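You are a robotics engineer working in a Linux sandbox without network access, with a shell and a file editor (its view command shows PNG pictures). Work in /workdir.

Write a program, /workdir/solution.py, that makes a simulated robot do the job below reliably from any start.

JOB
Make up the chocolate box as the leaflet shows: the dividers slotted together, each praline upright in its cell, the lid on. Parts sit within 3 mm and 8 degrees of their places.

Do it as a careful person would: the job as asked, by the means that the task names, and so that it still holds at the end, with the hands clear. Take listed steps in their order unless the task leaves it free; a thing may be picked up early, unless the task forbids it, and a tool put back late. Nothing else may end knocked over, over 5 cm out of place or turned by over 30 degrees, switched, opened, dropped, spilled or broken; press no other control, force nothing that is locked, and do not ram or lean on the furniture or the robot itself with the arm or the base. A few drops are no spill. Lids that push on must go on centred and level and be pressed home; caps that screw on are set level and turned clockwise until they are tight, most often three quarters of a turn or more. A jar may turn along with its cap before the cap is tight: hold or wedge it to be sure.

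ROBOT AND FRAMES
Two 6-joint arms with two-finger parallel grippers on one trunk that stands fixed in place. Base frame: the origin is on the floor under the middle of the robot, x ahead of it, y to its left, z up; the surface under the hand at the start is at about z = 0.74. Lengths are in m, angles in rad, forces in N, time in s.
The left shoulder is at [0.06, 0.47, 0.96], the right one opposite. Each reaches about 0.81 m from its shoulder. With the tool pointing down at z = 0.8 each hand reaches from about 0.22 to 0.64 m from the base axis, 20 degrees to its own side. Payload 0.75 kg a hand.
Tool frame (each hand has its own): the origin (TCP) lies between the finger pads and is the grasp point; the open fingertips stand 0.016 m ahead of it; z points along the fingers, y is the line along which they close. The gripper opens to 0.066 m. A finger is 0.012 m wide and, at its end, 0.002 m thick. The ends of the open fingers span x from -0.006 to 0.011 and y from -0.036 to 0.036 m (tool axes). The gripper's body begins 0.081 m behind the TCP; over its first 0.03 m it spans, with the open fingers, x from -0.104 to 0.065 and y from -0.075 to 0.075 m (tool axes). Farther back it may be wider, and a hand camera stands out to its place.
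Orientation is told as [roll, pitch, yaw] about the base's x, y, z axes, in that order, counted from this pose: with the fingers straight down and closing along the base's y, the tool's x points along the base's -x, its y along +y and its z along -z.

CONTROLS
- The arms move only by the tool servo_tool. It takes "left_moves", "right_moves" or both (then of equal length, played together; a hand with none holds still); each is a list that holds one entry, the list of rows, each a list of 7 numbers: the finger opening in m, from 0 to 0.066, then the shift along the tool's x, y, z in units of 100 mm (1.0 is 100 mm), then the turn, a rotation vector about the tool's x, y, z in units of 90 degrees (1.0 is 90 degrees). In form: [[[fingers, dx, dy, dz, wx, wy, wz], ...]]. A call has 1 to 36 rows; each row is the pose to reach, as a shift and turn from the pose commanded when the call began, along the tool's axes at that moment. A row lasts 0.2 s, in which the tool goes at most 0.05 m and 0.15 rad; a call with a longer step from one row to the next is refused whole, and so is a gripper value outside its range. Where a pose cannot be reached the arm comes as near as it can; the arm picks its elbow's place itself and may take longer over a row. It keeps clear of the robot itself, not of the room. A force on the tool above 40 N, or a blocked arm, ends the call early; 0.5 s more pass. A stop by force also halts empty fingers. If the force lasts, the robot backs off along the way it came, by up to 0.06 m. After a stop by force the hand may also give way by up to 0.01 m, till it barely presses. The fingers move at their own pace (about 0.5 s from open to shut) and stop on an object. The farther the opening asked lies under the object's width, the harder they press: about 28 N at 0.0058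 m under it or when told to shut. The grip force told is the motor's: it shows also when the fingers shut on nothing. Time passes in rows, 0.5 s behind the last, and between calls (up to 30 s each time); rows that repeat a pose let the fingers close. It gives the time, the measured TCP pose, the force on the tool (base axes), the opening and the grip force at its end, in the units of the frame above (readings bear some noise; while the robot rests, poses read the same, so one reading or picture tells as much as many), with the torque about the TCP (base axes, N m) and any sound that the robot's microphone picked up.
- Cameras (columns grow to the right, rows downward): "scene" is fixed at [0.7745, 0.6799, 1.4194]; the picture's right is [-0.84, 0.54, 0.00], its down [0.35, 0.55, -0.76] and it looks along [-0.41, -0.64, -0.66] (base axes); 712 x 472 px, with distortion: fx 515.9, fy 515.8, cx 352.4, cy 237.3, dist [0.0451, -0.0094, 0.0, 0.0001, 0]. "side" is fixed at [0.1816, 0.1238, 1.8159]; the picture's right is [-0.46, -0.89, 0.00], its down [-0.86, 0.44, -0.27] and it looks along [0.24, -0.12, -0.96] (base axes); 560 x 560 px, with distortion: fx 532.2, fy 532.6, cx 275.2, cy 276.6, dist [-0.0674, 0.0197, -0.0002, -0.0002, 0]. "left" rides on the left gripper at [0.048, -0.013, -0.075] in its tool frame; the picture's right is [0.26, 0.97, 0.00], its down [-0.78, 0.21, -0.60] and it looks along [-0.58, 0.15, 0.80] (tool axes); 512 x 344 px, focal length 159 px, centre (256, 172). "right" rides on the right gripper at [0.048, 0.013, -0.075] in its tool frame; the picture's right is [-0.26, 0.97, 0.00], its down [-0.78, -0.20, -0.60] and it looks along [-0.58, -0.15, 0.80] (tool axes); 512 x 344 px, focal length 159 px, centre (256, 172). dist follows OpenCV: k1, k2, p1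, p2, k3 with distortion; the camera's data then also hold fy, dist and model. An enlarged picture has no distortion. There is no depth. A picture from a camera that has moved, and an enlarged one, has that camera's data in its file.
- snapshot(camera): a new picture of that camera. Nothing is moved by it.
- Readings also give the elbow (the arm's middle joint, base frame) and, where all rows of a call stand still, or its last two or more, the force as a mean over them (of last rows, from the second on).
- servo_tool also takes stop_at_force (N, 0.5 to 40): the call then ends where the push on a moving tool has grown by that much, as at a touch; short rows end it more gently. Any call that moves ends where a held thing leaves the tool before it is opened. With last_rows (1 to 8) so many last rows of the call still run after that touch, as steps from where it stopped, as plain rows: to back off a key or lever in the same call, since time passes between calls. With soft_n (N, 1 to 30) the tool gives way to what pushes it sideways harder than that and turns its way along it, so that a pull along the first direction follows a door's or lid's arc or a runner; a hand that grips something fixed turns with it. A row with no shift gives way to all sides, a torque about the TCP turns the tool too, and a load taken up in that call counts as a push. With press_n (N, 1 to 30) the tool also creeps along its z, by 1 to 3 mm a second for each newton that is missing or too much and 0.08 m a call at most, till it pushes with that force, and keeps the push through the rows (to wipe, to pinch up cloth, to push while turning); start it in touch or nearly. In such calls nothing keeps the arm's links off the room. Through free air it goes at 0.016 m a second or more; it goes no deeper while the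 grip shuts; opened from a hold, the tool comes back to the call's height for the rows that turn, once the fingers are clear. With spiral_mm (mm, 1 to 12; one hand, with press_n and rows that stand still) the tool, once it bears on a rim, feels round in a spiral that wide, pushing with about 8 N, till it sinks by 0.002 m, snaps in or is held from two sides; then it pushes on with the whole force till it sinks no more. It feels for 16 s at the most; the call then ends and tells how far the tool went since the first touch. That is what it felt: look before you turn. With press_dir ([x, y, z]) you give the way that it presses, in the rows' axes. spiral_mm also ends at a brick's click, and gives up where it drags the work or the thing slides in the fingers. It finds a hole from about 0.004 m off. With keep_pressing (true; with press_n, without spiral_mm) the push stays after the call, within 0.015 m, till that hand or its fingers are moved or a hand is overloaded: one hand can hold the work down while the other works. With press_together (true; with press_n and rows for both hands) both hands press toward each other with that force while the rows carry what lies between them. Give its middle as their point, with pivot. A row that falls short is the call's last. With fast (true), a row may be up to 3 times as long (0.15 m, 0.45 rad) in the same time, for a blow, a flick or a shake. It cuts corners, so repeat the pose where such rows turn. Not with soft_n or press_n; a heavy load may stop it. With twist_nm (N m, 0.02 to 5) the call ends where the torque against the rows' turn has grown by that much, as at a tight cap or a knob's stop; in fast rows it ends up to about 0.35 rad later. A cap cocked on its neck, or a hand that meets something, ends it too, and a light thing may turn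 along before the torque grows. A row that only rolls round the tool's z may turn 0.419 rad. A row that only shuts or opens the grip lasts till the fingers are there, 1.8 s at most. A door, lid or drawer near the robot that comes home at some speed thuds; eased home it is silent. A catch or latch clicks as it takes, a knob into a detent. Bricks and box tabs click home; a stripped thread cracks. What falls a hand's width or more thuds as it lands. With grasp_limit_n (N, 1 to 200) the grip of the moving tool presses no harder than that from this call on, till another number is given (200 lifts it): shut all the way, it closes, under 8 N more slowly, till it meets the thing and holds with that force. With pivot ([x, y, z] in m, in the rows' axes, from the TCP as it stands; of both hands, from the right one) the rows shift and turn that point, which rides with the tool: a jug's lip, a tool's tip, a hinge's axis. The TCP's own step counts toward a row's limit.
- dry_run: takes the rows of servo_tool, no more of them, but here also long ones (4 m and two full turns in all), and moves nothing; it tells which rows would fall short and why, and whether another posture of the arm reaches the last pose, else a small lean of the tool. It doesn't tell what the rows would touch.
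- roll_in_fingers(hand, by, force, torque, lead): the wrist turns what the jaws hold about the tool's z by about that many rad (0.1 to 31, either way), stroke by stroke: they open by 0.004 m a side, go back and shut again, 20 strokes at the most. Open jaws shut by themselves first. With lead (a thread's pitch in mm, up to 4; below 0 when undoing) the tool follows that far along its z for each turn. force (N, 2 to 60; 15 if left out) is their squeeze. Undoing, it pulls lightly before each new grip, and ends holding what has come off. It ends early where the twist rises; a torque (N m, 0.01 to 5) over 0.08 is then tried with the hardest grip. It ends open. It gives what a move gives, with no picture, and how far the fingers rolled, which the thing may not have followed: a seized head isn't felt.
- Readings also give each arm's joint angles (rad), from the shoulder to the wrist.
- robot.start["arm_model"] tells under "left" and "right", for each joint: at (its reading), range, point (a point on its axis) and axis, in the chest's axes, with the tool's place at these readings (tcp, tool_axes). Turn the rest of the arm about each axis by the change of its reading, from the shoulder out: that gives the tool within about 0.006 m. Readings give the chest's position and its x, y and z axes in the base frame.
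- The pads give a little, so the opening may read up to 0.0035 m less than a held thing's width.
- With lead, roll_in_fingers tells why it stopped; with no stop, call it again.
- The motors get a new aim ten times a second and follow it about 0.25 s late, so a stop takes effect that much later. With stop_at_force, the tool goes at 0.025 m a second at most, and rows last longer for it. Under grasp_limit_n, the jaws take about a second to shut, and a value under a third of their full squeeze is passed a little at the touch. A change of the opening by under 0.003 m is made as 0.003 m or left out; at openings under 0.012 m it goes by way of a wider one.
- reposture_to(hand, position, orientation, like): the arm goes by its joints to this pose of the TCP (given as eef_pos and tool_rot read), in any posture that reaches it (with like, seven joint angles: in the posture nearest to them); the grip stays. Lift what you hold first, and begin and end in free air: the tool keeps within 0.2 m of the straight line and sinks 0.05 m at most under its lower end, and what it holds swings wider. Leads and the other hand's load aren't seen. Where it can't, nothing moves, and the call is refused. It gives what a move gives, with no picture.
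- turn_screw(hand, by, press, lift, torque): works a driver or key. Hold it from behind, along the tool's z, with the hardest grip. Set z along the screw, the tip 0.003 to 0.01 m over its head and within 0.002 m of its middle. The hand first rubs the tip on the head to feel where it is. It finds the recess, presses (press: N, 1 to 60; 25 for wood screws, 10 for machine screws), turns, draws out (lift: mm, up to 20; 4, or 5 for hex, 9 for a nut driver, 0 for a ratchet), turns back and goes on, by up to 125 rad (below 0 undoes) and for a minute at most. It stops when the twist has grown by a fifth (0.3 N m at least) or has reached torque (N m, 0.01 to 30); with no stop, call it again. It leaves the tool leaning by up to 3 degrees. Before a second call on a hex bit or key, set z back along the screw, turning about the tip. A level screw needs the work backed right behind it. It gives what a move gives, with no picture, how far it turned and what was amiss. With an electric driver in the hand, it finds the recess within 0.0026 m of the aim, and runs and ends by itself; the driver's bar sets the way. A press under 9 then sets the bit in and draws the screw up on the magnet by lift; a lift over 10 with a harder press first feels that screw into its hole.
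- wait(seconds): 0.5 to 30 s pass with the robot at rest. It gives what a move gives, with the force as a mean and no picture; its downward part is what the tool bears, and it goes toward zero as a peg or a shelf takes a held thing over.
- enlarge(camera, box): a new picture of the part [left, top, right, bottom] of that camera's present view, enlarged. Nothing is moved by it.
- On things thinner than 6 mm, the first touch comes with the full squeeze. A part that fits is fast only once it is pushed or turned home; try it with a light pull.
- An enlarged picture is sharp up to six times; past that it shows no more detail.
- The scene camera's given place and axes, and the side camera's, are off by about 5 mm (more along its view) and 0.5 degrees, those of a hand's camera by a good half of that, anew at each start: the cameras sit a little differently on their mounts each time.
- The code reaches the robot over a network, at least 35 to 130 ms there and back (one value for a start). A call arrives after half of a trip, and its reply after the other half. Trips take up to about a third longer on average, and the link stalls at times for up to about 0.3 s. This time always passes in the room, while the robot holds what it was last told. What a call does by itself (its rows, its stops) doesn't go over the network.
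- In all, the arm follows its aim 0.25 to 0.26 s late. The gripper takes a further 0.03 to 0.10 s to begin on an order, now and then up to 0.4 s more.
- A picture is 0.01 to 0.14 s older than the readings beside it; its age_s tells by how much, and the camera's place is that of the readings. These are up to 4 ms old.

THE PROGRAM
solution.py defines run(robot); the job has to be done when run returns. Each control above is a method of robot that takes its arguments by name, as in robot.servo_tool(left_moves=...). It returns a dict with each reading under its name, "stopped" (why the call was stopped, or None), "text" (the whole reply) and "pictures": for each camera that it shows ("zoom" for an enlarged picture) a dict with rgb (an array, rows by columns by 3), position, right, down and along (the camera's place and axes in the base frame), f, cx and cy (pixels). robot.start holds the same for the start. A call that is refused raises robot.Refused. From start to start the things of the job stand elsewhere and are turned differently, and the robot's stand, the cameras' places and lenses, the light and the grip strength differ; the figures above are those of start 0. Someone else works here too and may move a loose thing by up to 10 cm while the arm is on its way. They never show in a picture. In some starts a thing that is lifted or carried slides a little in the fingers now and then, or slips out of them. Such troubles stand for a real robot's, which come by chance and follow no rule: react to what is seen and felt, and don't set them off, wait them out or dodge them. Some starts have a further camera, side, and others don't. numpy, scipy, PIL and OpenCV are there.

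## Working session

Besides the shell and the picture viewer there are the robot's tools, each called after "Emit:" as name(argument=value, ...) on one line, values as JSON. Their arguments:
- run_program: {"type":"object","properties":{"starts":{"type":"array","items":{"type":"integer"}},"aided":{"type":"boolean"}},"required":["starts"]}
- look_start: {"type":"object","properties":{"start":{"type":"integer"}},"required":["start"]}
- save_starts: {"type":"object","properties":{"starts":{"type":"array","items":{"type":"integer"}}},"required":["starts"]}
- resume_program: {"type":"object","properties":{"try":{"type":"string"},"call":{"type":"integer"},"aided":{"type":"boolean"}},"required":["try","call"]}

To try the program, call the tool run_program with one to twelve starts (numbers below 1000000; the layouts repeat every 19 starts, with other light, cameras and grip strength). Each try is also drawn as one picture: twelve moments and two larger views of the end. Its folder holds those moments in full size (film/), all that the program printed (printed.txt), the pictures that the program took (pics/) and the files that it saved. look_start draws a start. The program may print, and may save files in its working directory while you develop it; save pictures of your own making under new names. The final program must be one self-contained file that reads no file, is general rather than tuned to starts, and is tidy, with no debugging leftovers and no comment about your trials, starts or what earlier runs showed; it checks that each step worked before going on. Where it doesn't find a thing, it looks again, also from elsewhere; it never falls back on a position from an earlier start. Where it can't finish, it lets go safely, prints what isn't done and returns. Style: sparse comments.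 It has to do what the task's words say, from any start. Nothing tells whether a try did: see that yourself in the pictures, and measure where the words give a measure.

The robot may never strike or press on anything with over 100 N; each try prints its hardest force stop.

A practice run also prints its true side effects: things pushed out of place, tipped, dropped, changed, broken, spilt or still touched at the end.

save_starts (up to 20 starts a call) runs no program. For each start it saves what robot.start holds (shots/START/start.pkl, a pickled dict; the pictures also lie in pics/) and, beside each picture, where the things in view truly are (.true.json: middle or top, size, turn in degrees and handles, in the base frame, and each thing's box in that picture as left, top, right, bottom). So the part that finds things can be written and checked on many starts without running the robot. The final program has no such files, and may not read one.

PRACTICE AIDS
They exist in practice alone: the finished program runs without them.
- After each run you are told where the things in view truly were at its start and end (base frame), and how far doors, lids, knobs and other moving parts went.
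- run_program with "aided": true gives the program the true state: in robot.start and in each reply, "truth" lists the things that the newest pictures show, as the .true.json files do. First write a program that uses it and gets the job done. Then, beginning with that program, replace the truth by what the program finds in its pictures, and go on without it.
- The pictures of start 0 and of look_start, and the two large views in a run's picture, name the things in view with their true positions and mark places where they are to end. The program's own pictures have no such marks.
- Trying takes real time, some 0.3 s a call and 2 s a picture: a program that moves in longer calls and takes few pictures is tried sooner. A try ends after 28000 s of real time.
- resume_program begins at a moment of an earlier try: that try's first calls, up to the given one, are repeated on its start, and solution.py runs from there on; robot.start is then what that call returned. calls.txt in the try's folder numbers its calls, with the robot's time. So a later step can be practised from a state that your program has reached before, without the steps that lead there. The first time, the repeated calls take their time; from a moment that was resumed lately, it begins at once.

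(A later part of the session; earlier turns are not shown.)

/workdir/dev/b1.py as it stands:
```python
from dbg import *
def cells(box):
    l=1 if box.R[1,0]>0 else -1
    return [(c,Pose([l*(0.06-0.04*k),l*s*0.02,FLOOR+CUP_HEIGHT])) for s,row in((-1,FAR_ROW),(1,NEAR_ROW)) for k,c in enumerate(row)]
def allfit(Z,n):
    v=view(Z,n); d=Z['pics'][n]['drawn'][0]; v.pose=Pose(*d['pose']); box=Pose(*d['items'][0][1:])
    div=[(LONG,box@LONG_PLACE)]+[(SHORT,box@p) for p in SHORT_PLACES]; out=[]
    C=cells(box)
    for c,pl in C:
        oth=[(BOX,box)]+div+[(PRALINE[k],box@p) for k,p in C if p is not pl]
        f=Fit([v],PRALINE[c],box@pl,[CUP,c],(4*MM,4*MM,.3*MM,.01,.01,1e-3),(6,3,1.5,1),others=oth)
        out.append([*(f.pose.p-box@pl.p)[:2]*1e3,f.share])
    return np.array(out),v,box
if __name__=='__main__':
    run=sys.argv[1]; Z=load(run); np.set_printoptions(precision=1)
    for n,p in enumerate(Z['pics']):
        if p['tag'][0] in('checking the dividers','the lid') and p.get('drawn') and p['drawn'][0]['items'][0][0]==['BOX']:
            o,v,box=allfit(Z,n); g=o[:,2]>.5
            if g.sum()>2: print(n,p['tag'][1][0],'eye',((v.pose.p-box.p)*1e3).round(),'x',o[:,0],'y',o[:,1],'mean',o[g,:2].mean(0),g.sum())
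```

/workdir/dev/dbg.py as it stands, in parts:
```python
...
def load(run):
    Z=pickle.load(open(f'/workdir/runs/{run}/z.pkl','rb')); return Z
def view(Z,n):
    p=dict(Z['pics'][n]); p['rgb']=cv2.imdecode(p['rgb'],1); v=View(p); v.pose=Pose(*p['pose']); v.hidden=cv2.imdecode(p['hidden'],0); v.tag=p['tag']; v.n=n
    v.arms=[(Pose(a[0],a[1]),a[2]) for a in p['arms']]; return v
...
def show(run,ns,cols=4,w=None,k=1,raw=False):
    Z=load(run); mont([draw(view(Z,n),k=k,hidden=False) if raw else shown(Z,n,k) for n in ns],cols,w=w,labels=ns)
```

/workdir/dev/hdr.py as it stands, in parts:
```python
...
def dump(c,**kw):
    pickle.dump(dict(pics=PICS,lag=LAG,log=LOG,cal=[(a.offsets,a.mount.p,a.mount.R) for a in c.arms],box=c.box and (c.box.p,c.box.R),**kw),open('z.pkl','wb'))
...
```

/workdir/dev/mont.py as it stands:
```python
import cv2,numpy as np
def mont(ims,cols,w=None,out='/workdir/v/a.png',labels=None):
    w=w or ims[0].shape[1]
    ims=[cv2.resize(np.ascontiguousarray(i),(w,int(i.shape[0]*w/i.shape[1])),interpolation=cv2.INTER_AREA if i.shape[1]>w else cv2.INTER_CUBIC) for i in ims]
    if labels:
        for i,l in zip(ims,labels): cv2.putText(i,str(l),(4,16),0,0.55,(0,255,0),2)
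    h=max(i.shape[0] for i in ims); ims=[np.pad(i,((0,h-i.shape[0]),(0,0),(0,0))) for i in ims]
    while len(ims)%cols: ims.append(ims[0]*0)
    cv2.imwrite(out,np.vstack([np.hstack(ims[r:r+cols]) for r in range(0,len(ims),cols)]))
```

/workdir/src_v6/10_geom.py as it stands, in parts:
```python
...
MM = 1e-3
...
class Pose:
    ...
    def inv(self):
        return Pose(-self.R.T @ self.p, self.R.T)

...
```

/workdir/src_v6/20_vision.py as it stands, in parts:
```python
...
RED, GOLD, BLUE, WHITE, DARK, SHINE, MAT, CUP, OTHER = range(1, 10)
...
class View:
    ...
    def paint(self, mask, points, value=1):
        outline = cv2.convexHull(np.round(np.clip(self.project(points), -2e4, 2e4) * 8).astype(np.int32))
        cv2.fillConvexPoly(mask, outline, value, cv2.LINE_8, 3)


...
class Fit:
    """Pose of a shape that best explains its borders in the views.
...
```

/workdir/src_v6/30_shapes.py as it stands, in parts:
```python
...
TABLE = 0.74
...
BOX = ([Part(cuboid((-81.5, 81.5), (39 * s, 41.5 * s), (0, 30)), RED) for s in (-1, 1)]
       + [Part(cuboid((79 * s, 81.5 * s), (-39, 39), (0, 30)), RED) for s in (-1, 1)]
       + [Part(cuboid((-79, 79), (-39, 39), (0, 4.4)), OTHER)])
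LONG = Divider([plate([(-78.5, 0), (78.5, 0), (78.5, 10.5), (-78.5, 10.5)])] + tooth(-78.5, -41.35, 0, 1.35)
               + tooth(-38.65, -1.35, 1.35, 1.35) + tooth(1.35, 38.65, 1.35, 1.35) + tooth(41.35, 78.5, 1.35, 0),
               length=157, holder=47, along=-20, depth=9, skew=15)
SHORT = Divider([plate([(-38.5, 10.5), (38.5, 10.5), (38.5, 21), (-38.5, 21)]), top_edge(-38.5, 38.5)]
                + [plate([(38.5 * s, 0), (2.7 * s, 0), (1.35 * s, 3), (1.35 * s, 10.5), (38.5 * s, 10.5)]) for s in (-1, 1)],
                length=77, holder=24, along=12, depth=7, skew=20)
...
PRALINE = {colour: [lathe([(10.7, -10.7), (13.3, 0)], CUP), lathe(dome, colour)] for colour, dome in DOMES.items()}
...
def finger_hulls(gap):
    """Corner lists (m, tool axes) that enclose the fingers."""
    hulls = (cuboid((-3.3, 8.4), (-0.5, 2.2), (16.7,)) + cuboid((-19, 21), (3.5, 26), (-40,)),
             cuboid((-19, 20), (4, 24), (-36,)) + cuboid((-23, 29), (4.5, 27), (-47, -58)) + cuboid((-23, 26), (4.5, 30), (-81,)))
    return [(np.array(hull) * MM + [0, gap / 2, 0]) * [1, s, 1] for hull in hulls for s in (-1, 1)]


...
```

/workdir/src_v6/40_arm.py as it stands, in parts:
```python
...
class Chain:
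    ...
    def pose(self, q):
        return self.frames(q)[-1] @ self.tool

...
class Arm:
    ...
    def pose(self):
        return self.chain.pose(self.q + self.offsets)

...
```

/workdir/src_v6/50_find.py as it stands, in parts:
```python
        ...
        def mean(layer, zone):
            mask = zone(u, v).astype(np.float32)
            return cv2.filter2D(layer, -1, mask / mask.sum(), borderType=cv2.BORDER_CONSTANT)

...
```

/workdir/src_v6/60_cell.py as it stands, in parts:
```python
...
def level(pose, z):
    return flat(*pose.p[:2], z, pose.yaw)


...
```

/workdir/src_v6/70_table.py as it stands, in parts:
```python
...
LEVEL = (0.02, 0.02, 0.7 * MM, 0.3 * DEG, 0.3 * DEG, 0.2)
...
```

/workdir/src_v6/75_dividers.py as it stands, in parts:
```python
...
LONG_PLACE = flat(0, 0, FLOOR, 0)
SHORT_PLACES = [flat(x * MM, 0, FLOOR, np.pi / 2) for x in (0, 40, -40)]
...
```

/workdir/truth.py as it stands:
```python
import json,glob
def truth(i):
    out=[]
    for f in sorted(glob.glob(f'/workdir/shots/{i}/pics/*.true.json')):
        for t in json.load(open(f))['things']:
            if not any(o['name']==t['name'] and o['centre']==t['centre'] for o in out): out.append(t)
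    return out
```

Emit:
run_program(starts=[84,85,87,88,92,94,82,95], aided=true)

```text
start 84: the program ran to its end; ended at 703 s after 682 calls; force stops 0; side effects: none; picture: runs/028_start84/film.png
truly, at the start (base frame, m): chocolate box middle [0.507, 0.097, 0.755], turned -91.0 degrees; long divider middle [0.558, 0.419, 0.756], turned -80.0 degrees; short divider middle [0.475, 0.486, 0.756], turned -80.0 degrees; short divider middle [0.495, 0.368, 0.756], turned -80.0 degrees; short divider middle [0.433, 0.347, 0.756], turned -80.0 degrees; red praline middle [0.596, -0.018, 0.754], turned 32.0 degrees; gold praline middle [0.523, -0.171, 0.756], turned 20.0 degrees; blue praline middle [0.292, -0.057, 0.757], turned 137.0 degrees; white praline middle [0.322, -0.097, 0.756], turned -87.0 degrees; blue praline middle [0.568, -0.212, 0.757], turned 167.0 degrees; white praline middle [0.325, -0.231, 0.756], turned 178.0 degrees; gold praline middle [0.366, -0.046, 0.756], turned -95.0 degrees; red praline middle [0.393, -0.205, 0.756], turned 65.0 degrees; chocolate box lid middle [0.364, 0.331, 0.765], turned 91.0 degrees; chocolate box parts board middle [0.453, -0.169, 0.743], turned -83.0 degrees; chocolate box parts board middle [0.441, 0.42, 0.746], turned -80.0 degrees
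truly, at the end (base frame, m): chocolate box middle [0.354, 0.065, 0.755], turned -30.0 degrees; long divider middle [0.354, 0.066, 0.753], turned -30.0 degrees; short divider middle [0.354, 0.065, 0.753], turned 61.0 degrees; short divider middle [0.32, 0.085, 0.754], turned 59.0 degrees; short divider middle [0.389, 0.046, 0.753], turned 60.0 degrees; red praline middle [0.395, 0.018, 0.753], turned 8.0 degrees; gold praline middle [0.362, 0.039, 0.753], turned 50.0 degrees; blue praline middle [0.382, 0.072, 0.754], turned 122.0 degrees; white praline middle [0.327, 0.058, 0.753], turned -88.0 degrees; blue praline middle [0.292, 0.077, 0.754], turned -133.0 degrees; white praline middle [0.416, 0.053, 0.753], turned -168.0 degrees; gold praline middle [0.347, 0.093, 0.753], turned -95.0 degrees; red praline middle [0.313, 0.112, 0.753], turned 94.0 degrees; chocolate box lid middle [0.357, 0.331, 0.765], turned 91.0 degrees; chocolate box parts board middle [0.453, -0.169, 0.743], turned -83.0 degrees; chocolate box parts board middle [0.434, 0.419, 0.746], turned -81.0 degrees

start 85: the program ran to its end; ended at 680 s after 706 calls; force stops 0; side effects: none; picture: runs/028_start85/film.png
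truly, at the start (base frame, m): chocolate box middle [0.505, 0.096, 0.755], turned 133.0 degrees; long divider middle [0.573, 0.339, 0.756], turned -91.0 degrees; short divider middle [0.504, 0.42, 0.756], turned -91.0 degrees; short divider middle [0.502, 0.3, 0.756], turned -91.0 degrees; short divider middle [0.437, 0.291, 0.756], turned -91.0 degrees; red praline middle [0.464, -0.34, 0.756], turned 32.0 degrees; gold praline middle [0.513, -0.177, 0.756], turned -78.0 degrees; blue praline middle [0.577, -0.276, 0.757], turned -1.0 degrees; white praline middle [0.381, -0.178, 0.756], turned 135.0 degrees; blue praline middle [0.415, -0.28, 0.757], turned -95.0 degrees; white praline middle [0.293, -0.08, 0.756], turned -100.0 degrees; gold praline middle [0.48, -0.126, 0.756], turned 30.0 degrees; red praline middle [0.517, -0.251, 0.756], turned 105.0 degrees; chocolate box lid middle [0.338, 0.328, 0.765], turned -91.0 degrees; chocolate box parts board middle [0.439, -0.205, 0.743], turned -88.0 degrees
truly, at the end (base frame, m): chocolate box middle [0.309, 0.035, 0.755], turned 90.0 degrees; long divider middle [0.308, 0.035, 0.753], turned -90.0 degrees; short divider middle [0.308, 0.035, 0.754], turned -180.0 degrees; short divider middle [0.308, -0.005, 0.753], turned -179.0 degrees; short divider middle [0.308, 0.075, 0.753], turned 180.0 degrees; red praline middle [0.329, 0.096, 0.753], turned 76.0 degrees; gold praline middle [0.329, 0.054, 0.753], turned -63.0 degrees; blue praline middle [0.289, 0.094, 0.754], turned 89.0 degrees; white praline middle [0.328, -0.026, 0.753], turned 135.0 degrees; blue praline middle [0.327, 0.014, 0.754], turned -81.0 degrees; white praline middle [0.289, 0.054, 0.753], turned -147.0 degrees; gold praline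 middle [0.288, 0.014, 0.753], turned 30.0 degrees; red praline middle [0.289, -0.026, 0.753], turned 119.0 degrees; chocolate box lid middle [0.335, 0.329, 0.765], turned -91.0 degrees; chocolate box parts board middle [0.439, -0.205, 0.743], turned -88.0 degrees; chocolate box parts board middle [0.455, 0.361, 0.746], turned -91.0 degrees

start 87: the program ran to its end; ended at 734 s after 729 calls; force stops 0; side effects: none; picture: runs/028_start87/film.png
truly, at the start (base frame, m): chocolate box middle [0.428, 0.139, 0.755], turned -126.0 degrees; long divider middle [0.517, 0.431, 0.756], turned -79.0 degrees; short divider middle [0.433, 0.496, 0.756], turned -79.0 degrees; short divider middle [0.455, 0.378, 0.756], turned -79.0 degrees; short divider middle [0.393, 0.356, 0.756], turned -79.0 degrees; red praline middle [0.558, 0.011, 0.754], turned -88.0 degrees; gold praline middle [0.312, -0.265, 0.756], turned -143.0 degrees; blue praline middle [0.399, -0.248, 0.757], turned 4.0 degrees; white praline middle [0.31, -0.035, 0.756], turned 141.0 degrees; blue praline middle [0.363, -0.205, 0.757], turned -176.0 degrees; white praline middle [0.473, -0.224, 0.756], turned -6.0 degrees; gold praline middle [0.472, -0.013, 0.756], turned 63.0 degrees; red praline middle [0.274, -0.144, 0.756], turned 13.0 degrees; chocolate box lid middle [0.303, 0.51, 0.765], turned 91.0 degrees; chocolate box parts board middle [0.407, -0.141, 0.743], turned -88.0 degrees
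truly, at the end (base frame, m): chocolate box middle [0.309, 0.085, 0.755], turned 150.0 degrees; long divider middle [0.31, 0.085, 0.753], turned -30.0 degrees; short divider middle [0.344, 0.065, 0.754], turned 60.0 degrees; short divider middle [0.31, 0.086, 0.754], turned 60.0 degrees; short divider middle [0.276, 0.106, 0.753], turned 60.0 degrees; red praline middle [0.352, 0.038, 0.753], turned -91.0 degrees; gold praline middle [0.302, 0.113, 0.753], turned -136.0 degrees; blue praline middle [0.251, 0.099, 0.754], turned 93.0 degrees; white praline middle [0.282, 0.079, 0.753], turned 171.0 degrees; blue praline middle [0.338, 0.093, 0.754], turned -162.0 degrees; white praline middle [0.373, 0.075, 0.753], turned 8.0 degrees; gold praline middle [0.316, 0.058, 0.753], turned 77.0 degrees; red praline middle [0.268, 0.133, 0.753], turned 13.0 degrees; chocolate box lid middle [0.302, 0.51, 0.765], turned 91.0 degrees; chocolate box parts board middle [0.407, -0.141, 0.743], turned -88.0 degrees; chocolate box parts board middle [0.399, 0.429, 0.746], turned -79.0 degrees

start 88: the program ran to its end; ended at 800 s after 815 calls; force stops 0; side effects: none; picture: runs/028_start88/film.png
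truly, at the start (base frame, m): chocolate box middle [0.456, 0.142, 0.755], turned 141.0 degrees; long divider middle [0.567, 0.371, 0.756], turned -90.0 degrees; short divider middle [0.497, 0.452, 0.756], turned -90.0 degrees; short divider middle [0.496, 0.332, 0.756], turned -90.0 degrees; short divider middle [0.431, 0.322, 0.756], turned -90.0 degrees; red praline middle [0.39, -0.163, 0.756], turned 112.0 degrees; gold praline middle [0.607, -0.146, 0.752], turned 84.0 degrees; blue praline middle [0.508, -0.042, 0.757], turned 135.0 degrees; white praline middle [0.409, -0.325, 0.752], turned -66.0 degrees; blue praline middle [0.394, -0.087, 0.757], turned -176.0 degrees; white praline middle [0.548, -0.232, 0.756], turned 88.0 degrees; gold praline middle [0.481, -0.282, 0.756], turned 4.0 degrees; red praline middle [0.531, -0.087, 0.756], turned 53.0 degrees; chocolate box lid middle [0.354, 0.393, 0.765], turned -90.0 degrees; chocolate box parts board middle [0.436, -0.155, 0.743], turned -92.0 degrees; chocolate box parts board middle [0.452, 0.392, 0.746], turned -90.0 degrees
truly, at the end (base frame, m): chocolate box middle [0.357, 0.077, 0.755], turned 149.0 degrees; long divider middle [0.357, 0.077, 0.753], turned -31.0 degrees; short divider middle [0.357, 0.077, 0.754], turned 60.0 degrees; short divider middle [0.322, 0.098, 0.754], turned 60.0 degrees; short divider middle [0.391, 0.057, 0.753], turned 59.0 degrees; red praline middle [0.316, 0.124, 0.753], turned 142.0 degrees; gold praline middle [0.364, 0.051, 0.753], turned -150.0 degrees; blue praline middle [0.295, 0.091, 0.754], turned 179.0 degrees; white praline middle [0.329, 0.071, 0.753], turned 76.0 degrees; blue praline middle [0.384, 0.084, 0.754], turned -162.0 degrees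; white praline middle [0.418, 0.064, 0.753], turned 103.0 degrees; gold praline middle [0.35, 0.105, 0.753], turned 33.0 degrees; red praline middle [0.398, 0.03, 0.753], turned 37.0 degrees; chocolate box lid middle [0.351, 0.394, 0.765], turned -91.0 degrees; chocolate box parts board middle [0.436, -0.155, 0.743], turned -92.0 degrees; chocolate box parts board middle [0.449, 0.392, 0.746], turned -91.0 degrees

start 92: the program ran to its end; ended at 695 s after 704 calls; force stops 0; side effects: none; picture: runs/028_start92/film.png
truly, at the start (base frame, m): chocolate box middle [0.522, 0.086, 0.755], turned 147.0 degrees; long divider middle [0.55, 0.314, 0.756], turned -99.0 degrees; short divider middle [0.494, 0.404, 0.756], turned -99.0 degrees; short divider middle [0.475, 0.285, 0.756], turned -99.0 degrees; short divider middle [0.409, 0.285, 0.756], turned -99.0 degrees; red praline middle [0.496, -0.109, 0.756], turned -31.0 degrees; gold praline middle [0.403, -0.293, 0.756], turned 30.0 degrees; blue praline middle [0.426, -0.34, 0.757], turned -130.0 degrees; white praline middle [0.308, -0.102, 0.756], turned -29.0 degrees; blue praline middle [0.448, -0.207, 0.757], turned 30.0 degrees; white praline middle [0.52, -0.225, 0.756], turned -176.0 degrees; gold praline middle [0.528, -0.271, 0.756], turned 79.0 degrees; red praline middle [0.574, -0.297, 0.756], turned 78.0 degrees; chocolate box lid middle [0.382, 0.475, 0.765], turned -135.0 degrees; chocolate box parts board middle [0.455, -0.225, 0.743], turned -87.0 degrees
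truly, at the end (base frame, m): chocolate box middle [0.307, 0.03, 0.755], turned 90.0 degrees; long divider middle [0.307, 0.03, 0.753], turned -90.0 degrees; short divider middle [0.307, 0.03, 0.754], turned 0.0 degrees; short divider middle [0.306, 0.07, 0.753], turned 180.0 degrees; short divider middle [0.307, -0.011, 0.753], turned -180.0 degrees; red praline middle [0.287, -0.03, 0.753], turned -30.0 degrees; gold praline middle [0.327, 0.051, 0.753], turned 45.0 degrees; blue praline middle [0.326, 0.011, 0.754], turned -100.0 degrees; white praline middle [0.326, -0.029, 0.753], turned -43.0 degrees; blue praline middle [0.287, 0.09, 0.754], turned 105.0 degrees; white praline middle [0.287, 0.05, 0.753], turned -175.0 degrees; gold praline middle [0.287, 0.009, 0.753], turned 94.0 degrees; red praline middle [0.326, 0.09, 0.753], turned 124.0 degrees; chocolate box lid middle [0.38, 0.476, 0.765], turned -135.0 degrees; chocolate box parts board middle [0.455, -0.225, 0.743], turned -87.0 degrees; chocolate box parts board middle [0.439, 0.352, 0.746], turned -99.0 degrees

start 94: the program ran to its end; ended at 804 s after 756 calls; force stops 0; side effects: none; picture: runs/028_start94/film.png
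truly, at the start (base frame, m): chocolate box middle [0.489, 0.162, 0.755], turned 78.0 degrees; long divider middle [0.556, 0.43, 0.756], turned -89.0 degrees; short divider middle [0.485, 0.509, 0.756], turned -89.0 degrees; short divider middle [0.487, 0.389, 0.756], turned -89.0 degrees; short divider middle [0.422, 0.378, 0.756], turned -89.0 degrees; red praline middle [0.383, -0.045, 0.756], turned 37.0 degrees; gold praline middle [0.434, -0.232, 0.756], turned 74.0 degrees; blue praline middle [0.53, -0.025, 0.757], turned 117.0 degrees; white praline middle [0.469, -0.029, 0.756], turned -58.0 degrees; blue praline middle [0.322, 0.029, 0.75], turned -91.0 degrees; white praline middle [0.333, -0.275, 0.756], turned 135.0 degrees; gold praline middle [0.557, -0.154, 0.756], turned -17.0 degrees; red praline middle [0.443, 0.01, 0.75], turned 117.0 degrees; chocolate box lid middle [0.34, 0.374, 0.765], turned -101.0 degrees; chocolate box parts board middle [0.423, -0.144, 0.743], turned -91.0 degrees; chocolate box parts board middle [0.441, 0.448, 0.746], turned -89.0 degrees
truly, at the end (base frame, m): chocolate box middle [0.357, 0.095, 0.755], turned 149.0 degrees; long divider middle [0.357, 0.095, 0.753], turned -30.0 degrees; short divider middle [0.323, 0.115, 0.754], turned -121.0 degrees; short divider middle [0.357, 0.095, 0.753], turned 60.0 degrees; short divider middle [0.391, 0.075, 0.754], turned 59.0 degrees; red praline middle [0.315, 0.141, 0.753], turned 52.0 degrees; gold praline middle [0.351, 0.123, 0.753], turned 119.0 degrees; blue praline middle [0.384, 0.103, 0.754], turned 132.0 degrees; white praline middle [0.329, 0.089, 0.753], turned -44.0 degrees; blue praline middle [0.295, 0.108, 0.754], turned 74.0 degrees; white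 praline middle [0.419, 0.083, 0.753], turned 119.0 degrees; gold praline middle [0.364, 0.069, 0.753], turned 13.0 degrees; red praline middle [0.398, 0.047, 0.753], turned 101.0 degrees; chocolate box lid middle [0.336, 0.375, 0.765], turned -101.0 degrees; chocolate box parts board middle [0.422, -0.146, 0.743], turned -92.0 degrees; chocolate box parts board middle [0.436, 0.448, 0.746], turned -89.0 degrees

start 82: the program ran to its end; ended at 815 s after 809 calls; force stops 0; side effects: none; picture: runs/028_start82/film.png
truly, at the start (base frame, m): chocolate box middle [0.502, 0.14, 0.755], turned -114.0 degrees; long divider middle [0.613, 0.37, 0.756], turned -90.0 degrees; short divider middle [0.543, 0.45, 0.756], turned -90.0 degrees; short divider middle [0.543, 0.33, 0.756], turned -90.0 degrees; short divider middle [0.478, 0.32, 0.756], turned -90.0 degrees; red praline middle [0.537, -0.17, 0.756], turned 89.0 degrees; gold praline middle [0.356, -0.039, 0.753], turned -109.0 degrees; blue praline middle [0.339, -0.269, 0.755], turned 108.0 degrees; white praline middle [0.6, -0.213, 0.756], turned -158.0 degrees; blue praline middle [0.362, -0.186, 0.757], turned -68.0 degrees; white praline middle [0.46, -0.158, 0.756], turned -105.0 degrees; gold praline middle [0.659, -0.154, 0.753], turned 170.0 degrees; red praline middle [0.483, -0.337, 0.754], turned -6.0 degrees; chocolate box lid middle [0.399, 0.379, 0.765], turned 91.0 degrees; chocolate box parts board middle [0.498, -0.19, 0.743], turned -90.0 degrees; chocolate box parts board middle [0.498, 0.39, 0.746], turned -90.0 degrees
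truly, at the end (base frame, m): chocolate box middle [0.4, 0.078, 0.755], turned -31.0 degrees; long divider middle [0.399, 0.078, 0.753], turned -31.0 degrees; short divider middle [0.399, 0.078, 0.754], turned 59.0 degrees; short divider middle [0.365, 0.098, 0.753], turned 59.0 degrees; short divider middle [0.434, 0.057, 0.753], turned 58.0 degrees; red praline middle [0.359, 0.127, 0.753], turned 134.0 degrees; gold praline middle [0.393, 0.106, 0.753], turned -158.0 degrees; blue praline middle [0.338, 0.093, 0.754], turned 180.0 degrees; white praline middle [0.373, 0.072, 0.753], turned -129.0 degrees; blue praline middle [0.427, 0.085, 0.754], turned -38.0 degrees; white praline middle [0.461, 0.063, 0.753], turned -105.0 degrees; gold praline middle [0.407, 0.05, 0.753], turned -126.0 degrees; red praline middle [0.441, 0.03, 0.753], turned -63.0 degrees; chocolate box lid middle [0.397, 0.379, 0.765], turned 91.0 degrees; chocolate box parts board middle [0.498, -0.19, 0.743], turned -90.0 degrees; chocolate box parts board middle [0.495, 0.39, 0.746], turned -90.0 degrees

start 95: the program ran to its end; ended at 779 s after 759 calls; force stops 0; side effects: none; picture: runs/028_start95/film.png
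truly, at the start (base frame, m): chocolate box middle [0.457, 0.015, 0.755], turned -112.0 degrees; long divider middle [0.558, 0.288, 0.756], turned -102.0 degrees; short divider middle [0.506, 0.38, 0.756], turned -102.0 degrees; short divider middle [0.481, 0.263, 0.756], turned -102.0 degrees; short divider middle [0.416, 0.267, 0.756], turned -102.0 degrees; red praline middle [0.374, -0.179, 0.756], turned -118.0 degrees; gold praline middle [0.29, -0.15, 0.753], turned -178.0 degrees; blue praline middle [0.31, -0.216, 0.757], turned -153.0 degrees; white praline middle [0.507, -0.338, 0.756], turned 77.0 degrees; blue praline middle [0.583, -0.22, 0.757], turned -34.0 degrees; white praline middle [0.521, -0.279, 0.756], turned 93.0 degrees; gold praline middle [0.326, -0.328, 0.756], turned 179.0 degrees; red praline middle [0.418, -0.289, 0.756], turned 136.0 degrees; chocolate box lid middle [0.354, 0.351, 0.765], turned -102.0 degrees; chocolate box parts board middle [0.456, -0.265, 0.743], turned -77.0 degrees; chocolate box parts board middle [0.45, 0.331, 0.746], turned -102.0 degrees
truly, at the end (base frame, m): chocolate box middle [0.305, 0.034, 0.755], turned -91.0 degrees; long divider middle [0.305, 0.033, 0.753], turned -92.0 degrees; short divider middle [0.305, 0.033, 0.753], turned -1.0 degrees; short divider middle [0.306, 0.074, 0.754], turned 179.0 degrees; short divider middle [0.304, -0.006, 0.753], turned 179.0 degrees; red praline middle [0.283, -0.026, 0.753], turned -119.0 degrees; gold praline middle [0.284, 0.015, 0.753], turned 127.0 degrees; blue praline middle [0.324, 0.014, 0.754], turned -154.0 degrees; white praline middle [0.324, -0.027, 0.753], turned 106.0 degrees; blue praline middle [0.286, 0.094, 0.754], turned 40.0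 degrees; white praline middle [0.286, 0.055, 0.753], turned 106.0 degrees; gold praline middle [0.324, 0.054, 0.753], turned -168.0 degrees; red praline middle [0.327, 0.094, 0.753], turned 164.0 degrees; chocolate box lid middle [0.35, 0.353, 0.765], turned -102.0 degrees; chocolate box parts board middle [0.456, -0.265, 0.743], turned -77.0 degrees; chocolate box parts board middle [0.446, 0.332, 0.746], turned -102.0 degrees
```

```bash
cd /workdir/dev; grep -h "left at" ../runs/028_*/log.txt; python3 - <<'E'
from dbg import *
Z=load('028_start94'); r=Z['rec'][5]
ns=[r['high']['pics'][1],r['high']['pics'][3],r['low']['pics'][0],r['low']['pics'][2],r['low']['pics'][1],r['low']['pics'][3],r['open']['pics'][1],r['open']['pics'][3]]
show('028_start94',ns,4,w=460,raw=True)
E
```

```text
left at 0 <[295.9 210.6 908.7] [ 65.1 141.9 -14.9]> [-0.16  0.18  0.22]
left at 0 <[272.5 195.9 906.9] [ 70.9 139.4 -15.9]> [-0.14  0.19  0.22]
left at 0 <[235.8 177.5 910.4] [ 78.8 136.  -17.8]> [-0.11  0.2   0.22]
left at 0 <[235.8 222.7 909.1] [ 74.8 137.6 -16.7]> [-0.13  0.2   0.22]
left at 0 <[264.1 208.7 916.2] [ 70.7 139.4 -15.8]> [-0.14  0.19  0.22]
left at 0 <[237.9 175.3 908.9] [ 79.7 135.5 -17.8]> [-0.12  0.21  0.22]
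left at 0 <[265.3 231.  911.2] [ 68.4 140.5 -15. ]> [-0.15  0.18  0.22]
left at 0 <[240.  184.6 911.1] [ 78.8 135.6 -18.2]> [-0.12  0.21  0.22]
```

View /workdir/v/a.png

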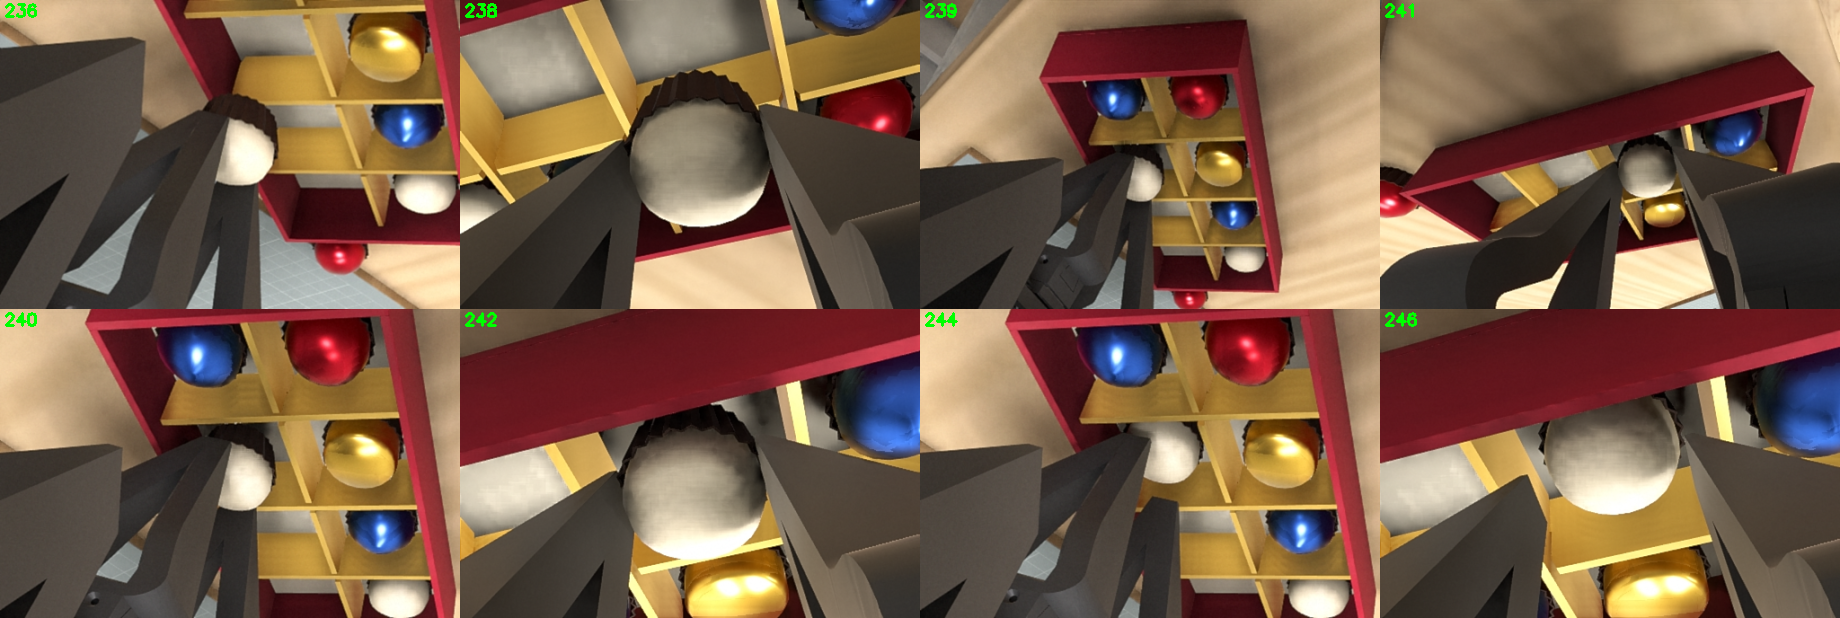

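```bash
cd /workdir/dev; cat > b5.py <<'E'
from b1 import *
from multiprocessing import Pool
import re
DIV=[(LONG,LONG_PLACE)]+[(SHORT,p) for p in SHORT_PLACES]
def stage(Z,rec,tag,packed):
    s=rec[tag]; V=[view(Z,n) for n in s['pics']]; box0=Pose(*s['box']); tool=Pose(*s['tool']); c=rec['colour']; place=Pose(rec['place'])
    guess=Pose(tool@s['held']) if tag in('high','low') else box0@place
    B=[Fit([v],BOX,level(box0,TABLE),[RED],LEVEL,(8,4,2,1),others=[(k,box0@p) for k,p in DIV+packed]+[(PRALINE[c],guess)]) for v in V[::2]]
    box=B[1].pose; V[1].pose=box@B[0].pose.inv@V[1].pose
    V[1].hidden[:]=0
    for h in finger_hulls(s['gap']): V[1].paint(V[1].hidden,tool@h)
    for h in finger_hulls(V[1].arms[0][1]): V[1].paint(V[1].hidden,box@B[0].pose.inv@V[1].arms[0][0]@h)
    oth=[(BOX,box)]+[(k,box@p) for k,p in DIV+packed]
    if tag in('high','low'): sig=(1.5*MM,)*3+(.06,.06,1e-3); reach=(2.5,1.5,1)
    else: sig=(3*MM,3*MM,1.5*MM,.01,.01,1e-3); reach=(4,2,1); guess=box@place
    f=Fit([V[1],V[3]],PRALINE[c],guess,[CUP,c],sig,reach,others=oth)
    m=Fit([V[3]],PRALINE[c],f.pose,[CUP,c],sig,reach,others=oth)
    return dict(p=(box.inv@f.pose.p-place.p)*1e3,axis=box.R.T@f.pose.R[:,2],share=f.share,mono=(box.inv@m.pose.p-place.p)*1e3,hand=tool.inv@f.pose.p*1e3,pred=(box0.inv@(tool@s['held'])-place.p)*1e3,
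                tool=(box.inv@tool.p-place.p)*1e3,tool0=(box0.inv@tool.p-place.p)*1e3,R=box.R.T@tool.R,bs=[b.share for b in B],held=s['held']*1e3,gap=s['gap'],left=B[0].pose.vector,right=box.vector)
def one(run):
    Z=load(run); out=[]; packed=[]
    T=[[float(x) for x in re.findall(r'-?\d+\.?\d*',l)] for l in Z['log'] if 'LANDED' in l]; T=[t for t in T if t[5]>.3]
    for rec,t in zip(Z['rec'],T):
        r={tag:stage(Z,rec,tag,packed) for tag in('high','low','open','after')}; r.update(run=run,colour=rec['colour'],k=len(out),true=np.array(t[7:9]),seen=np.array(t[2:4])); out.append(r)
        packed.append((PRALINE[rec['colour']],Pose(rec['place'])))
    return out
if __name__=='__main__':
    rows=sum(Pool(2).map(one,[d.split('/')[-1] for d in sorted(glob.glob(f'/workdir/runs/{sys.argv[1]}_*'))]),[]); pickle.dump(rows,open('/tmp/rows5.pkl','wb')); print(len(rows))
E
time python3 b5.py 028
cat > b6.py <<'E'
import pickle,numpy as np
np.set_printoptions(precision=2,suppress=True,linewidth=200)
rows=pickle.load(open('/tmp/rows5.pkl','rb'))
for r in rows:
    y=r['low']['R'][:,1]; a=np.arctan2(y[1],y[0])-np.pi/2; r['T']=np.array([[np.cos(a),-np.sin(a),0],[np.sin(a),np.cos(a),0],[0,0,1]]); r['lean']=np.degrees(np.arccos(-r['low']['R'][2,2]))
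def st(name,f,sel=lambda r:True,rot=True):
    B=np.array([np.r_[f(r),0][:3]@(r['T'] if rot else np.eye(3)) for r in rows if sel(r)]); print('%-26s'%name,len(B),'mean',B.mean(0),'sd',B.std(0),'mad',1.48*np.median(np.abs(B-np.median(B,0)),0),'max',np.abs(B).max(0))
if __name__=='__main__':
    for t in('high','low','open','after'): st(t+' stereo',lambda r:r[t]['p']) if t!='high' else 0; print('   share',np.percentile([r[t]['share'] for r in rows],[0,10,50]),'box',np.min([r[t]['bs'] for r in rows],0))
    st('pred low',lambda r:r['low']['pred'])
    st('low-pred',lambda r:r['low']['p']-r['low']['pred'])
    st('high-pred',lambda r:r['high']['p']-r['high']['pred'])
    st('(low-pred)-(high-pred)',lambda r:r['low']['p']-r['low']['pred']-r['high']['p']+r['high']['pred'])
    st('tool low seen-kin',lambda r:r['low']['tool']-r['low']['tool0'])
    st('hand low-high',lambda r:r['low']['hand']-r['high']['hand'],rot=False)
    st('hand low',lambda r:r['low']['hand'],rot=False)
    st('mono-stereo low',lambda r:r['low']['mono']-r['low']['p'])
    st('open-low',lambda r:r['open']['p']-r['low']['p'])
    st('after-low',lambda r:r['after']['p']-r['low']['p'])
    st('after-open',lambda r:r['after']['p']-r['open']['p'])
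    st('true-after',lambda r:r['true']-r['after']['p'][:2]); st('true',lambda r:r['true']); st('seen-after',lambda r:r['seen']-r['after']['p'][:2])
    st('true-low',lambda r:r['true']-r['low']['p'][:2])
    for c in(1,2,3,4): st('after-low c%d'%c,lambda r:r['after']['p']-r['low']['p'],lambda r:r['colour']==c)
    for c in(1,2,3,4): st('low-pred c%d'%c,lambda r:r['low']['p']-r['low']['pred'],lambda r:r['colour']==c)
    for c in(1,2,3,4): st('after c%d'%c,lambda r:r['after']['p'],lambda r:r['colour']==c)
E
python3 b6.py
```

```text
64
   share [0.52 0.68 0.77] box [0.82 0.84]
low stereo                 64 mean [ 0.17  0.09 12.04] sd [0.75 0.47 2.41] mad [0.73 0.47 2.72] max [ 2.92  0.98 17.32]
   share [0.42 0.59 0.69] box [0.9  0.67]
open stereo                64 mean [-0.    0.17 -0.18] sd [0.79 0.69 0.75] mad [0.81 0.66 0.65] max [1.9  2.62 1.59]
   share [0.32 0.46 0.61] box [0.9  0.68]
after stereo               64 mean [ 0.03  0.15 -0.12] sd [0.9  0.61 0.83] mad [0.84 0.56 0.67] max [3.01 2.21 2.57]
   share [0.38 0.44 0.64] box [0.86 0.87]
pred low                   64 mean [-0.41  0.03 12.83] sd [0.39 0.35 2.15] mad [0.38 0.49 2.63] max [ 1.32  0.72 17.84]
low-pred                   64 mean [ 0.58  0.07 -0.79] sd [0.63 0.35 0.79] mad [0.44 0.35 0.85] max [3.3  0.91 2.08]
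high-pred                  64 mean [ 0.58  0.07 -0.45] sd [0.53 0.52 0.72] mad [0.34 0.54 0.71] max [2.71 2.06 2.33]
(low-pred)-(high-pred)     64 mean [ 0.   -0.   -0.34] sd [0.4  0.54 0.6 ] mad [0.27 0.52 0.44] max [1.2  1.63 1.88]
tool low seen-kin          64 mean [-0.   -0.03 -0.01] sd [0.28 0.34 0.29] mad [0.22 0.28 0.23] max [0.85 1.02 1.03]
hand low-high              64 mean [0.02 0.01 0.35] sd [0.51 0.43 0.55] mad [0.38 0.36 0.53] max [1.6  1.44 1.45]
hand low                   64 mean [ 2.05  0.08 16.62] sd [1.21 0.32 1.27] mad [1.1  0.26 1.16] max [ 5.95  0.81 20.  ]
mono-stereo low            64 mean [-0.61  0.09  0.86] sd [0.52 0.15 0.72] mad [0.57 0.12 0.71] max [1.44 0.46 2.36]
open-low                   64 mean [ -0.17   0.08 -12.22] sd [0.52 0.52 2.66] mad [0.4  0.3  2.75] max [ 1.61  1.86 18.12]
after-low                  64 mean [ -0.15   0.06 -12.16] sd [0.6  0.52 2.56] mad [0.4  0.44 2.84] max [ 2.62  1.73 18.41]
after-open                 64 mean [ 0.03 -0.02  0.06] sd [0.5  0.31 0.85] mad [0.31 0.23 0.56] max [2.04 1.01 3.17]
true-after                 64 mean [ 0.03 -0.01  0.  ] sd [0.81 0.53 0.  ] mad [0.55 0.49 0.  ] max [2.31 1.7  0.  ]
true                       64 mean [0.06 0.15 0.  ] sd [0.92 0.83 0.  ] mad [0.91 0.6  0.  ] max [2.73 3.91 0.  ]
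seen-after                 64 mean [-0.14  0.02  0.  ] sd [0.41 0.2  0.  ] mad [0.35 0.14 0.  ] max [1.47 0.93 0.  ]
true-low                   64 mean [-0.11  0.05  0.  ] sd [0.66 0.78 0.  ] mad [0.61 0.72 0.  ] max [1.83 3.15 0.  ]
after-low c1               16 mean [ -0.67   0.1  -13.09] sd [0.75 0.5  2.53] mad [0.72 0.54 2.43] max [ 2.62  1.39 18.41]
after-low c2               16 mean [ -0.12   0.16 -11.28] sd [0.3  0.48 2.69] mad [0.26 0.3  3.41] max [ 0.84  1.35 15.72]
after-low c3               16 mean [  0.33  -0.2  -12.29] sd [0.43 0.52 2.17] mad [0.39 0.63 2.33] max [ 1.18  1.45 16.46]
after-low c4               16 mean [ -0.12   0.18 -12.  ] sd [0.29 0.5  2.49] mad [0.27 0.28 2.61] max [ 0.92  1.73 15.79]
low-pred c1                16 mean [ 0.37  0.08 -0.87] sd [0.55 0.29 0.75] mad [0.52 0.23 0.97] max [1.3  0.49 1.99]
low-pred c2                16 mean [ 0.6   0.   -1.37] sd [0.31 0.44 0.41] mad [0.25 0.32 0.35] max [1.22 0.91 2.08]
low-pred c3                16 mean [ 0.48  0.11 -0.29] sd [0.65 0.29 0.5 ] mad [0.63 0.35 0.52] max [1.5  0.52 1.45]
low-pred c4                16 mean [ 0.88  0.08 -0.63] sd [0.78 0.38 0.96] mad [0.29 0.39 0.75] max [3.3  0.78 1.85]
after c1                   16 mean [-0.73  0.02  0.13] sd [0.92 0.54 1.28] mad [0.43 0.35 1.18] max [3.01 1.1  2.57]
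after c2                   16 mean [ 0.26  0.27 -0.56] sd [0.66 0.54 0.78] mad [0.78 0.46 0.75] max [1.54 1.56 1.52]
after c3                   16 mean [ 0.21 -0.09 -0.12] sd [0.81 0.66 0.47] mad [1.06 0.43 0.41] max [1.43 2.21 1.07]
after c4                   16 mean [0.37 0.42 0.06] sd [0.71 0.55 0.2 ] mad [0.55 0.44 0.23] max [2.55 2.06 0.41]
real	0m24.918s
user	0m47.982s
sys	0m0.871s
```

```bash
cd /workdir/dev; cat > b7.py <<'E'
from b6 import *
np.set_printoptions(precision=1)
for r in rows:
    T=r['T']; t=np.r_[r['true'],0]@T; d=(r['open']['p']-r['low']['p'])@T
    if np.hypot(*t[:2])>2 or np.hypot(*d[:2])>1.1 or np.hypot(*(r['low']['p']-r['low']['pred'])[:2])>1.5:
        print(r['run'][4:],r['k'],'c',r['colour'],'lean %d'%r['lean'],'true',t[:2],'after',r['after']['p']@T,'open',r['open']['p']@T,'low',r['low']['p']@T,'pred',r['low']['pred']@T,'ax',np.degrees(r['low']['axis']@T)[:2],'toolmove',(r['open']['tool']-r['low']['tool'])@T,'dgap %.1f'%((r['open']['gap']-r['low']['gap'])*1e3),'hand',r['low']['hand'])
def reg(name,y,X,names):
    Y=np.array([y(r) for r in rows]); A=np.array([X(r) for r in rows],float); c,*_=np.linalg.lstsq(A,Y,rcond=None); res=Y-A@c
    se=np.sqrt(np.diag(np.linalg.pinv(A.T@A)))*res.std(); print(name,'sd %.2f -> %.2f'%(Y.std(),res.std()),' '.join('%s %.2f(%.2f)'%t for t in zip(names,c,se)))
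for ax in(0,1): reg('drop%d'%ax,lambda r:((r['open']['p']/2+r['after']['p']/2-r['low']['p'])@r['T'])[ax],lambda r:[*(r['colour']==np.arange(1,5)),r['lean']/10-1,np.degrees(r['low']['axis']@r['T'])[ax],((r['open']['tool']-r['low']['tool'])@r['T'])[ax],r['low']['hand'][0]-2.5,r['low']['hand'][2]-16.5,r['low']['p'][2]-12],'R G B W lean axis toolmove hx hz fall'.split())
E
python3 b7.py
```

```text
start82 3 c 4 lean 29 true [-2.  -0.9] after [-0.6  0.1  0.1] open [-0.6  0.3  0.1] low [-0.4  0.  14.7] pred [-0.6 -0.1 14.1] ax [-1.1  0.3] toolmove [-0.1  0.3  0.8] dgap 3.1 hand [ 3.7 -0.  14.4]
start84 7 c 1 lean 10 true [-0.8  0.7] after [-2.5  0.6  2. ] open [-1.9  1.  -0.3] low [-1.2  0.1 11. ] pred [-0.5 -0.3 10.9] ax [-2.5 -0. ] toolmove [-0.5  0.4 -0.4] dgap 3.3 hand [ 2.7  0.1 16.8]
start85 0 c 1 lean 20 true [0.7 1.3] after [ 0.4  0.9 -0.9] open [-0.1  1.  -0.1] low [ 1.1  0.8 11.1] pred [-0.2  0.4 12.8] ax [-1.2 -0.5] toolmove [0.7 1.4 0.7] dgap 3.0 hand [ 3.1  0.3 16.5]
start85 7 c 1 lean 0 true [-0.3 -1.4] after [-0.5 -1.1 -0.2] open [-1.7 -1.   1.6] low [-0.1 -0.9 11.2] pred [-0.6 -0.4 12.7] ax [-2.1  0.7] toolmove [0.  0.3 0.1] dgap 2.9 hand [ 2.2 -0.2 14.7]
start87 3 c 4 lean 20 true [2.7 1. ] after [2.5 0.7 0.3] open [1.8 0.9 0.8] low [ 2.9  0.4 14.8] pred [-0.4  0.6 13.3] ax [-2.1 -0. ] toolmove [-0.5  0.3  0.3] dgap 3.0 hand [-0.5  0.  16.1]
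start87 4 c 3 lean 14 true [-1.  -3.9] after [-0.7 -2.2 -0.3] open [-0.6 -2.6 -0.3] low [-1.1 -0.8 16.2] pred [-1.3 -0.3 16.2] ax [0.7 0.3] toolmove [ 0.3 -2.3  0.3] dgap 3.8 hand [ 1.4  0.4 17. ]
start88 4 c 3 lean 15 true [ 0.2 -0.7] after [ 0.2 -0.4 -0.7] open [ 0.8 -0.4 -0.3] low [ 0.3 -0.1 10.6] pred [-1.2  0.  11.2] ax [-0.4  0.9] toolmove [ 0.6 -0.8 -0.9] dgap 3.2 hand [ 2.   0.8 18.6]
start88 6 c 2 lean 12 true [2.7 0.3] after [ 1.5  0.2 -0.3] open [ 1.3  0.3 -0.5] low [ 1.3  0.3 11.6] pred [ 0.1 -0.3 13.4] ax [-3.3  1. ] toolmove [0.5 0.1 0.2] dgap 2.8 hand [ 3.5  0.7 16.5]
start92 0 c 1 lean 14 true [-0.4  0.8] after [-0.6 -0.  -0.5] open [-0.9 -0.2 -1.1] low [ 0.4 -0.3 13.6] pred [-0.3 -0.5 15.2] ax [-1.9  1. ] toolmove [-0.8  1.1  0.1] dgap 3.1 hand [ 6.   0.  17.7]
start92 3 c 4 lean 0 true [-0.5  1.6] after [-0.6  2.1  0.4] open [-0.9  2.1  1. ] low [-0.8  0.3 14.3] pred [-0.4 -0.1 14.9] ax [-1.9 -0.7] toolmove [0.4 1.3 0.1] dgap 3.3 hand [ 1.4  0.  15.4]
start94 3 c 4 lean 30 true [-0.3 -0.3] after [1.1 0.4 0. ] open [1.1 0.7 0.2] low [ 1.5  0.1 15.8] pred [-0.4 -0.3 14.6] ax [-1.2  0.9] toolmove [-0.1  0.9  1.4] dgap 3.0 hand [ 0.1  0.3 16.1]
start94 7 c 1 lean 19 true [-1.5  0.2] after [-3.   0.7  2.6] open [-1.   0.7 -0.6] low [-0.4 -0.7 15.8] pred [ 0.1 -0.4 17.8] ax [-2.2  2.8] toolmove [-0.8  1.4 -1.3] dgap 3.8 hand [ 2.  -0.5 15.6]
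start95 0 c 1 lean 20 true [0.6 0.3] after [ 0.1  0.1 -0.6] open [-0.1 -0.1 -0.9] low [ 1.3 -0.5  9.7] pred [ 0.2 -0.4 11.6] ax [-1.6 -0.5] toolmove [-0.3 -0.  -0.2] dgap 2.8 hand [ 3.5 -0.2 16.9]
start95 1 c 2 lean 9 true [-0.1  2.3] after [-0.2  1.6  0.2] open [-0.7  1.2  0.1] low [0.2 0.4 9.2] pred [-0.2  0.  11. ] ax [-0.4 -0.1] toolmove [-0.2  1.2 -0.4] dgap 3.0 hand [ 2.4  0.5 16.2]
start95 3 c 4 lean 1 true [-0.4 -0.2] after [-0.2 -0.4  0.4] open [-0.4 -0.4  1.1] low [ 0.8 -0.1  8.6] pred [ 0.5 -0.1  9.9] ax [1.9 0.7] toolmove [ 0.2 -0.2  0.2] dgap 3.0 hand [ 2.2 -0.  17.7]
drop0 sd 0.50 -> 0.33 R -0.63(0.10) G -0.10(0.10) B 0.10(0.11) W -0.23(0.10) lean 0.13(0.07) axis 0.09(0.04) toolmove 0.24(0.07) hx -0.06(0.04) hz -0.02(0.05) fall 0.02(0.03)
drop1 sd 0.50 -> 0.35 R 0.11(0.10) G 0.15(0.11) B -0.16(0.11) W 0.14(0.11) lean 0.02(0.07) axis -0.08(0.04) toolmove 0.41(0.06) hx -0.04(0.05) hz 0.02(0.05) fall -0.00(0.03)
```

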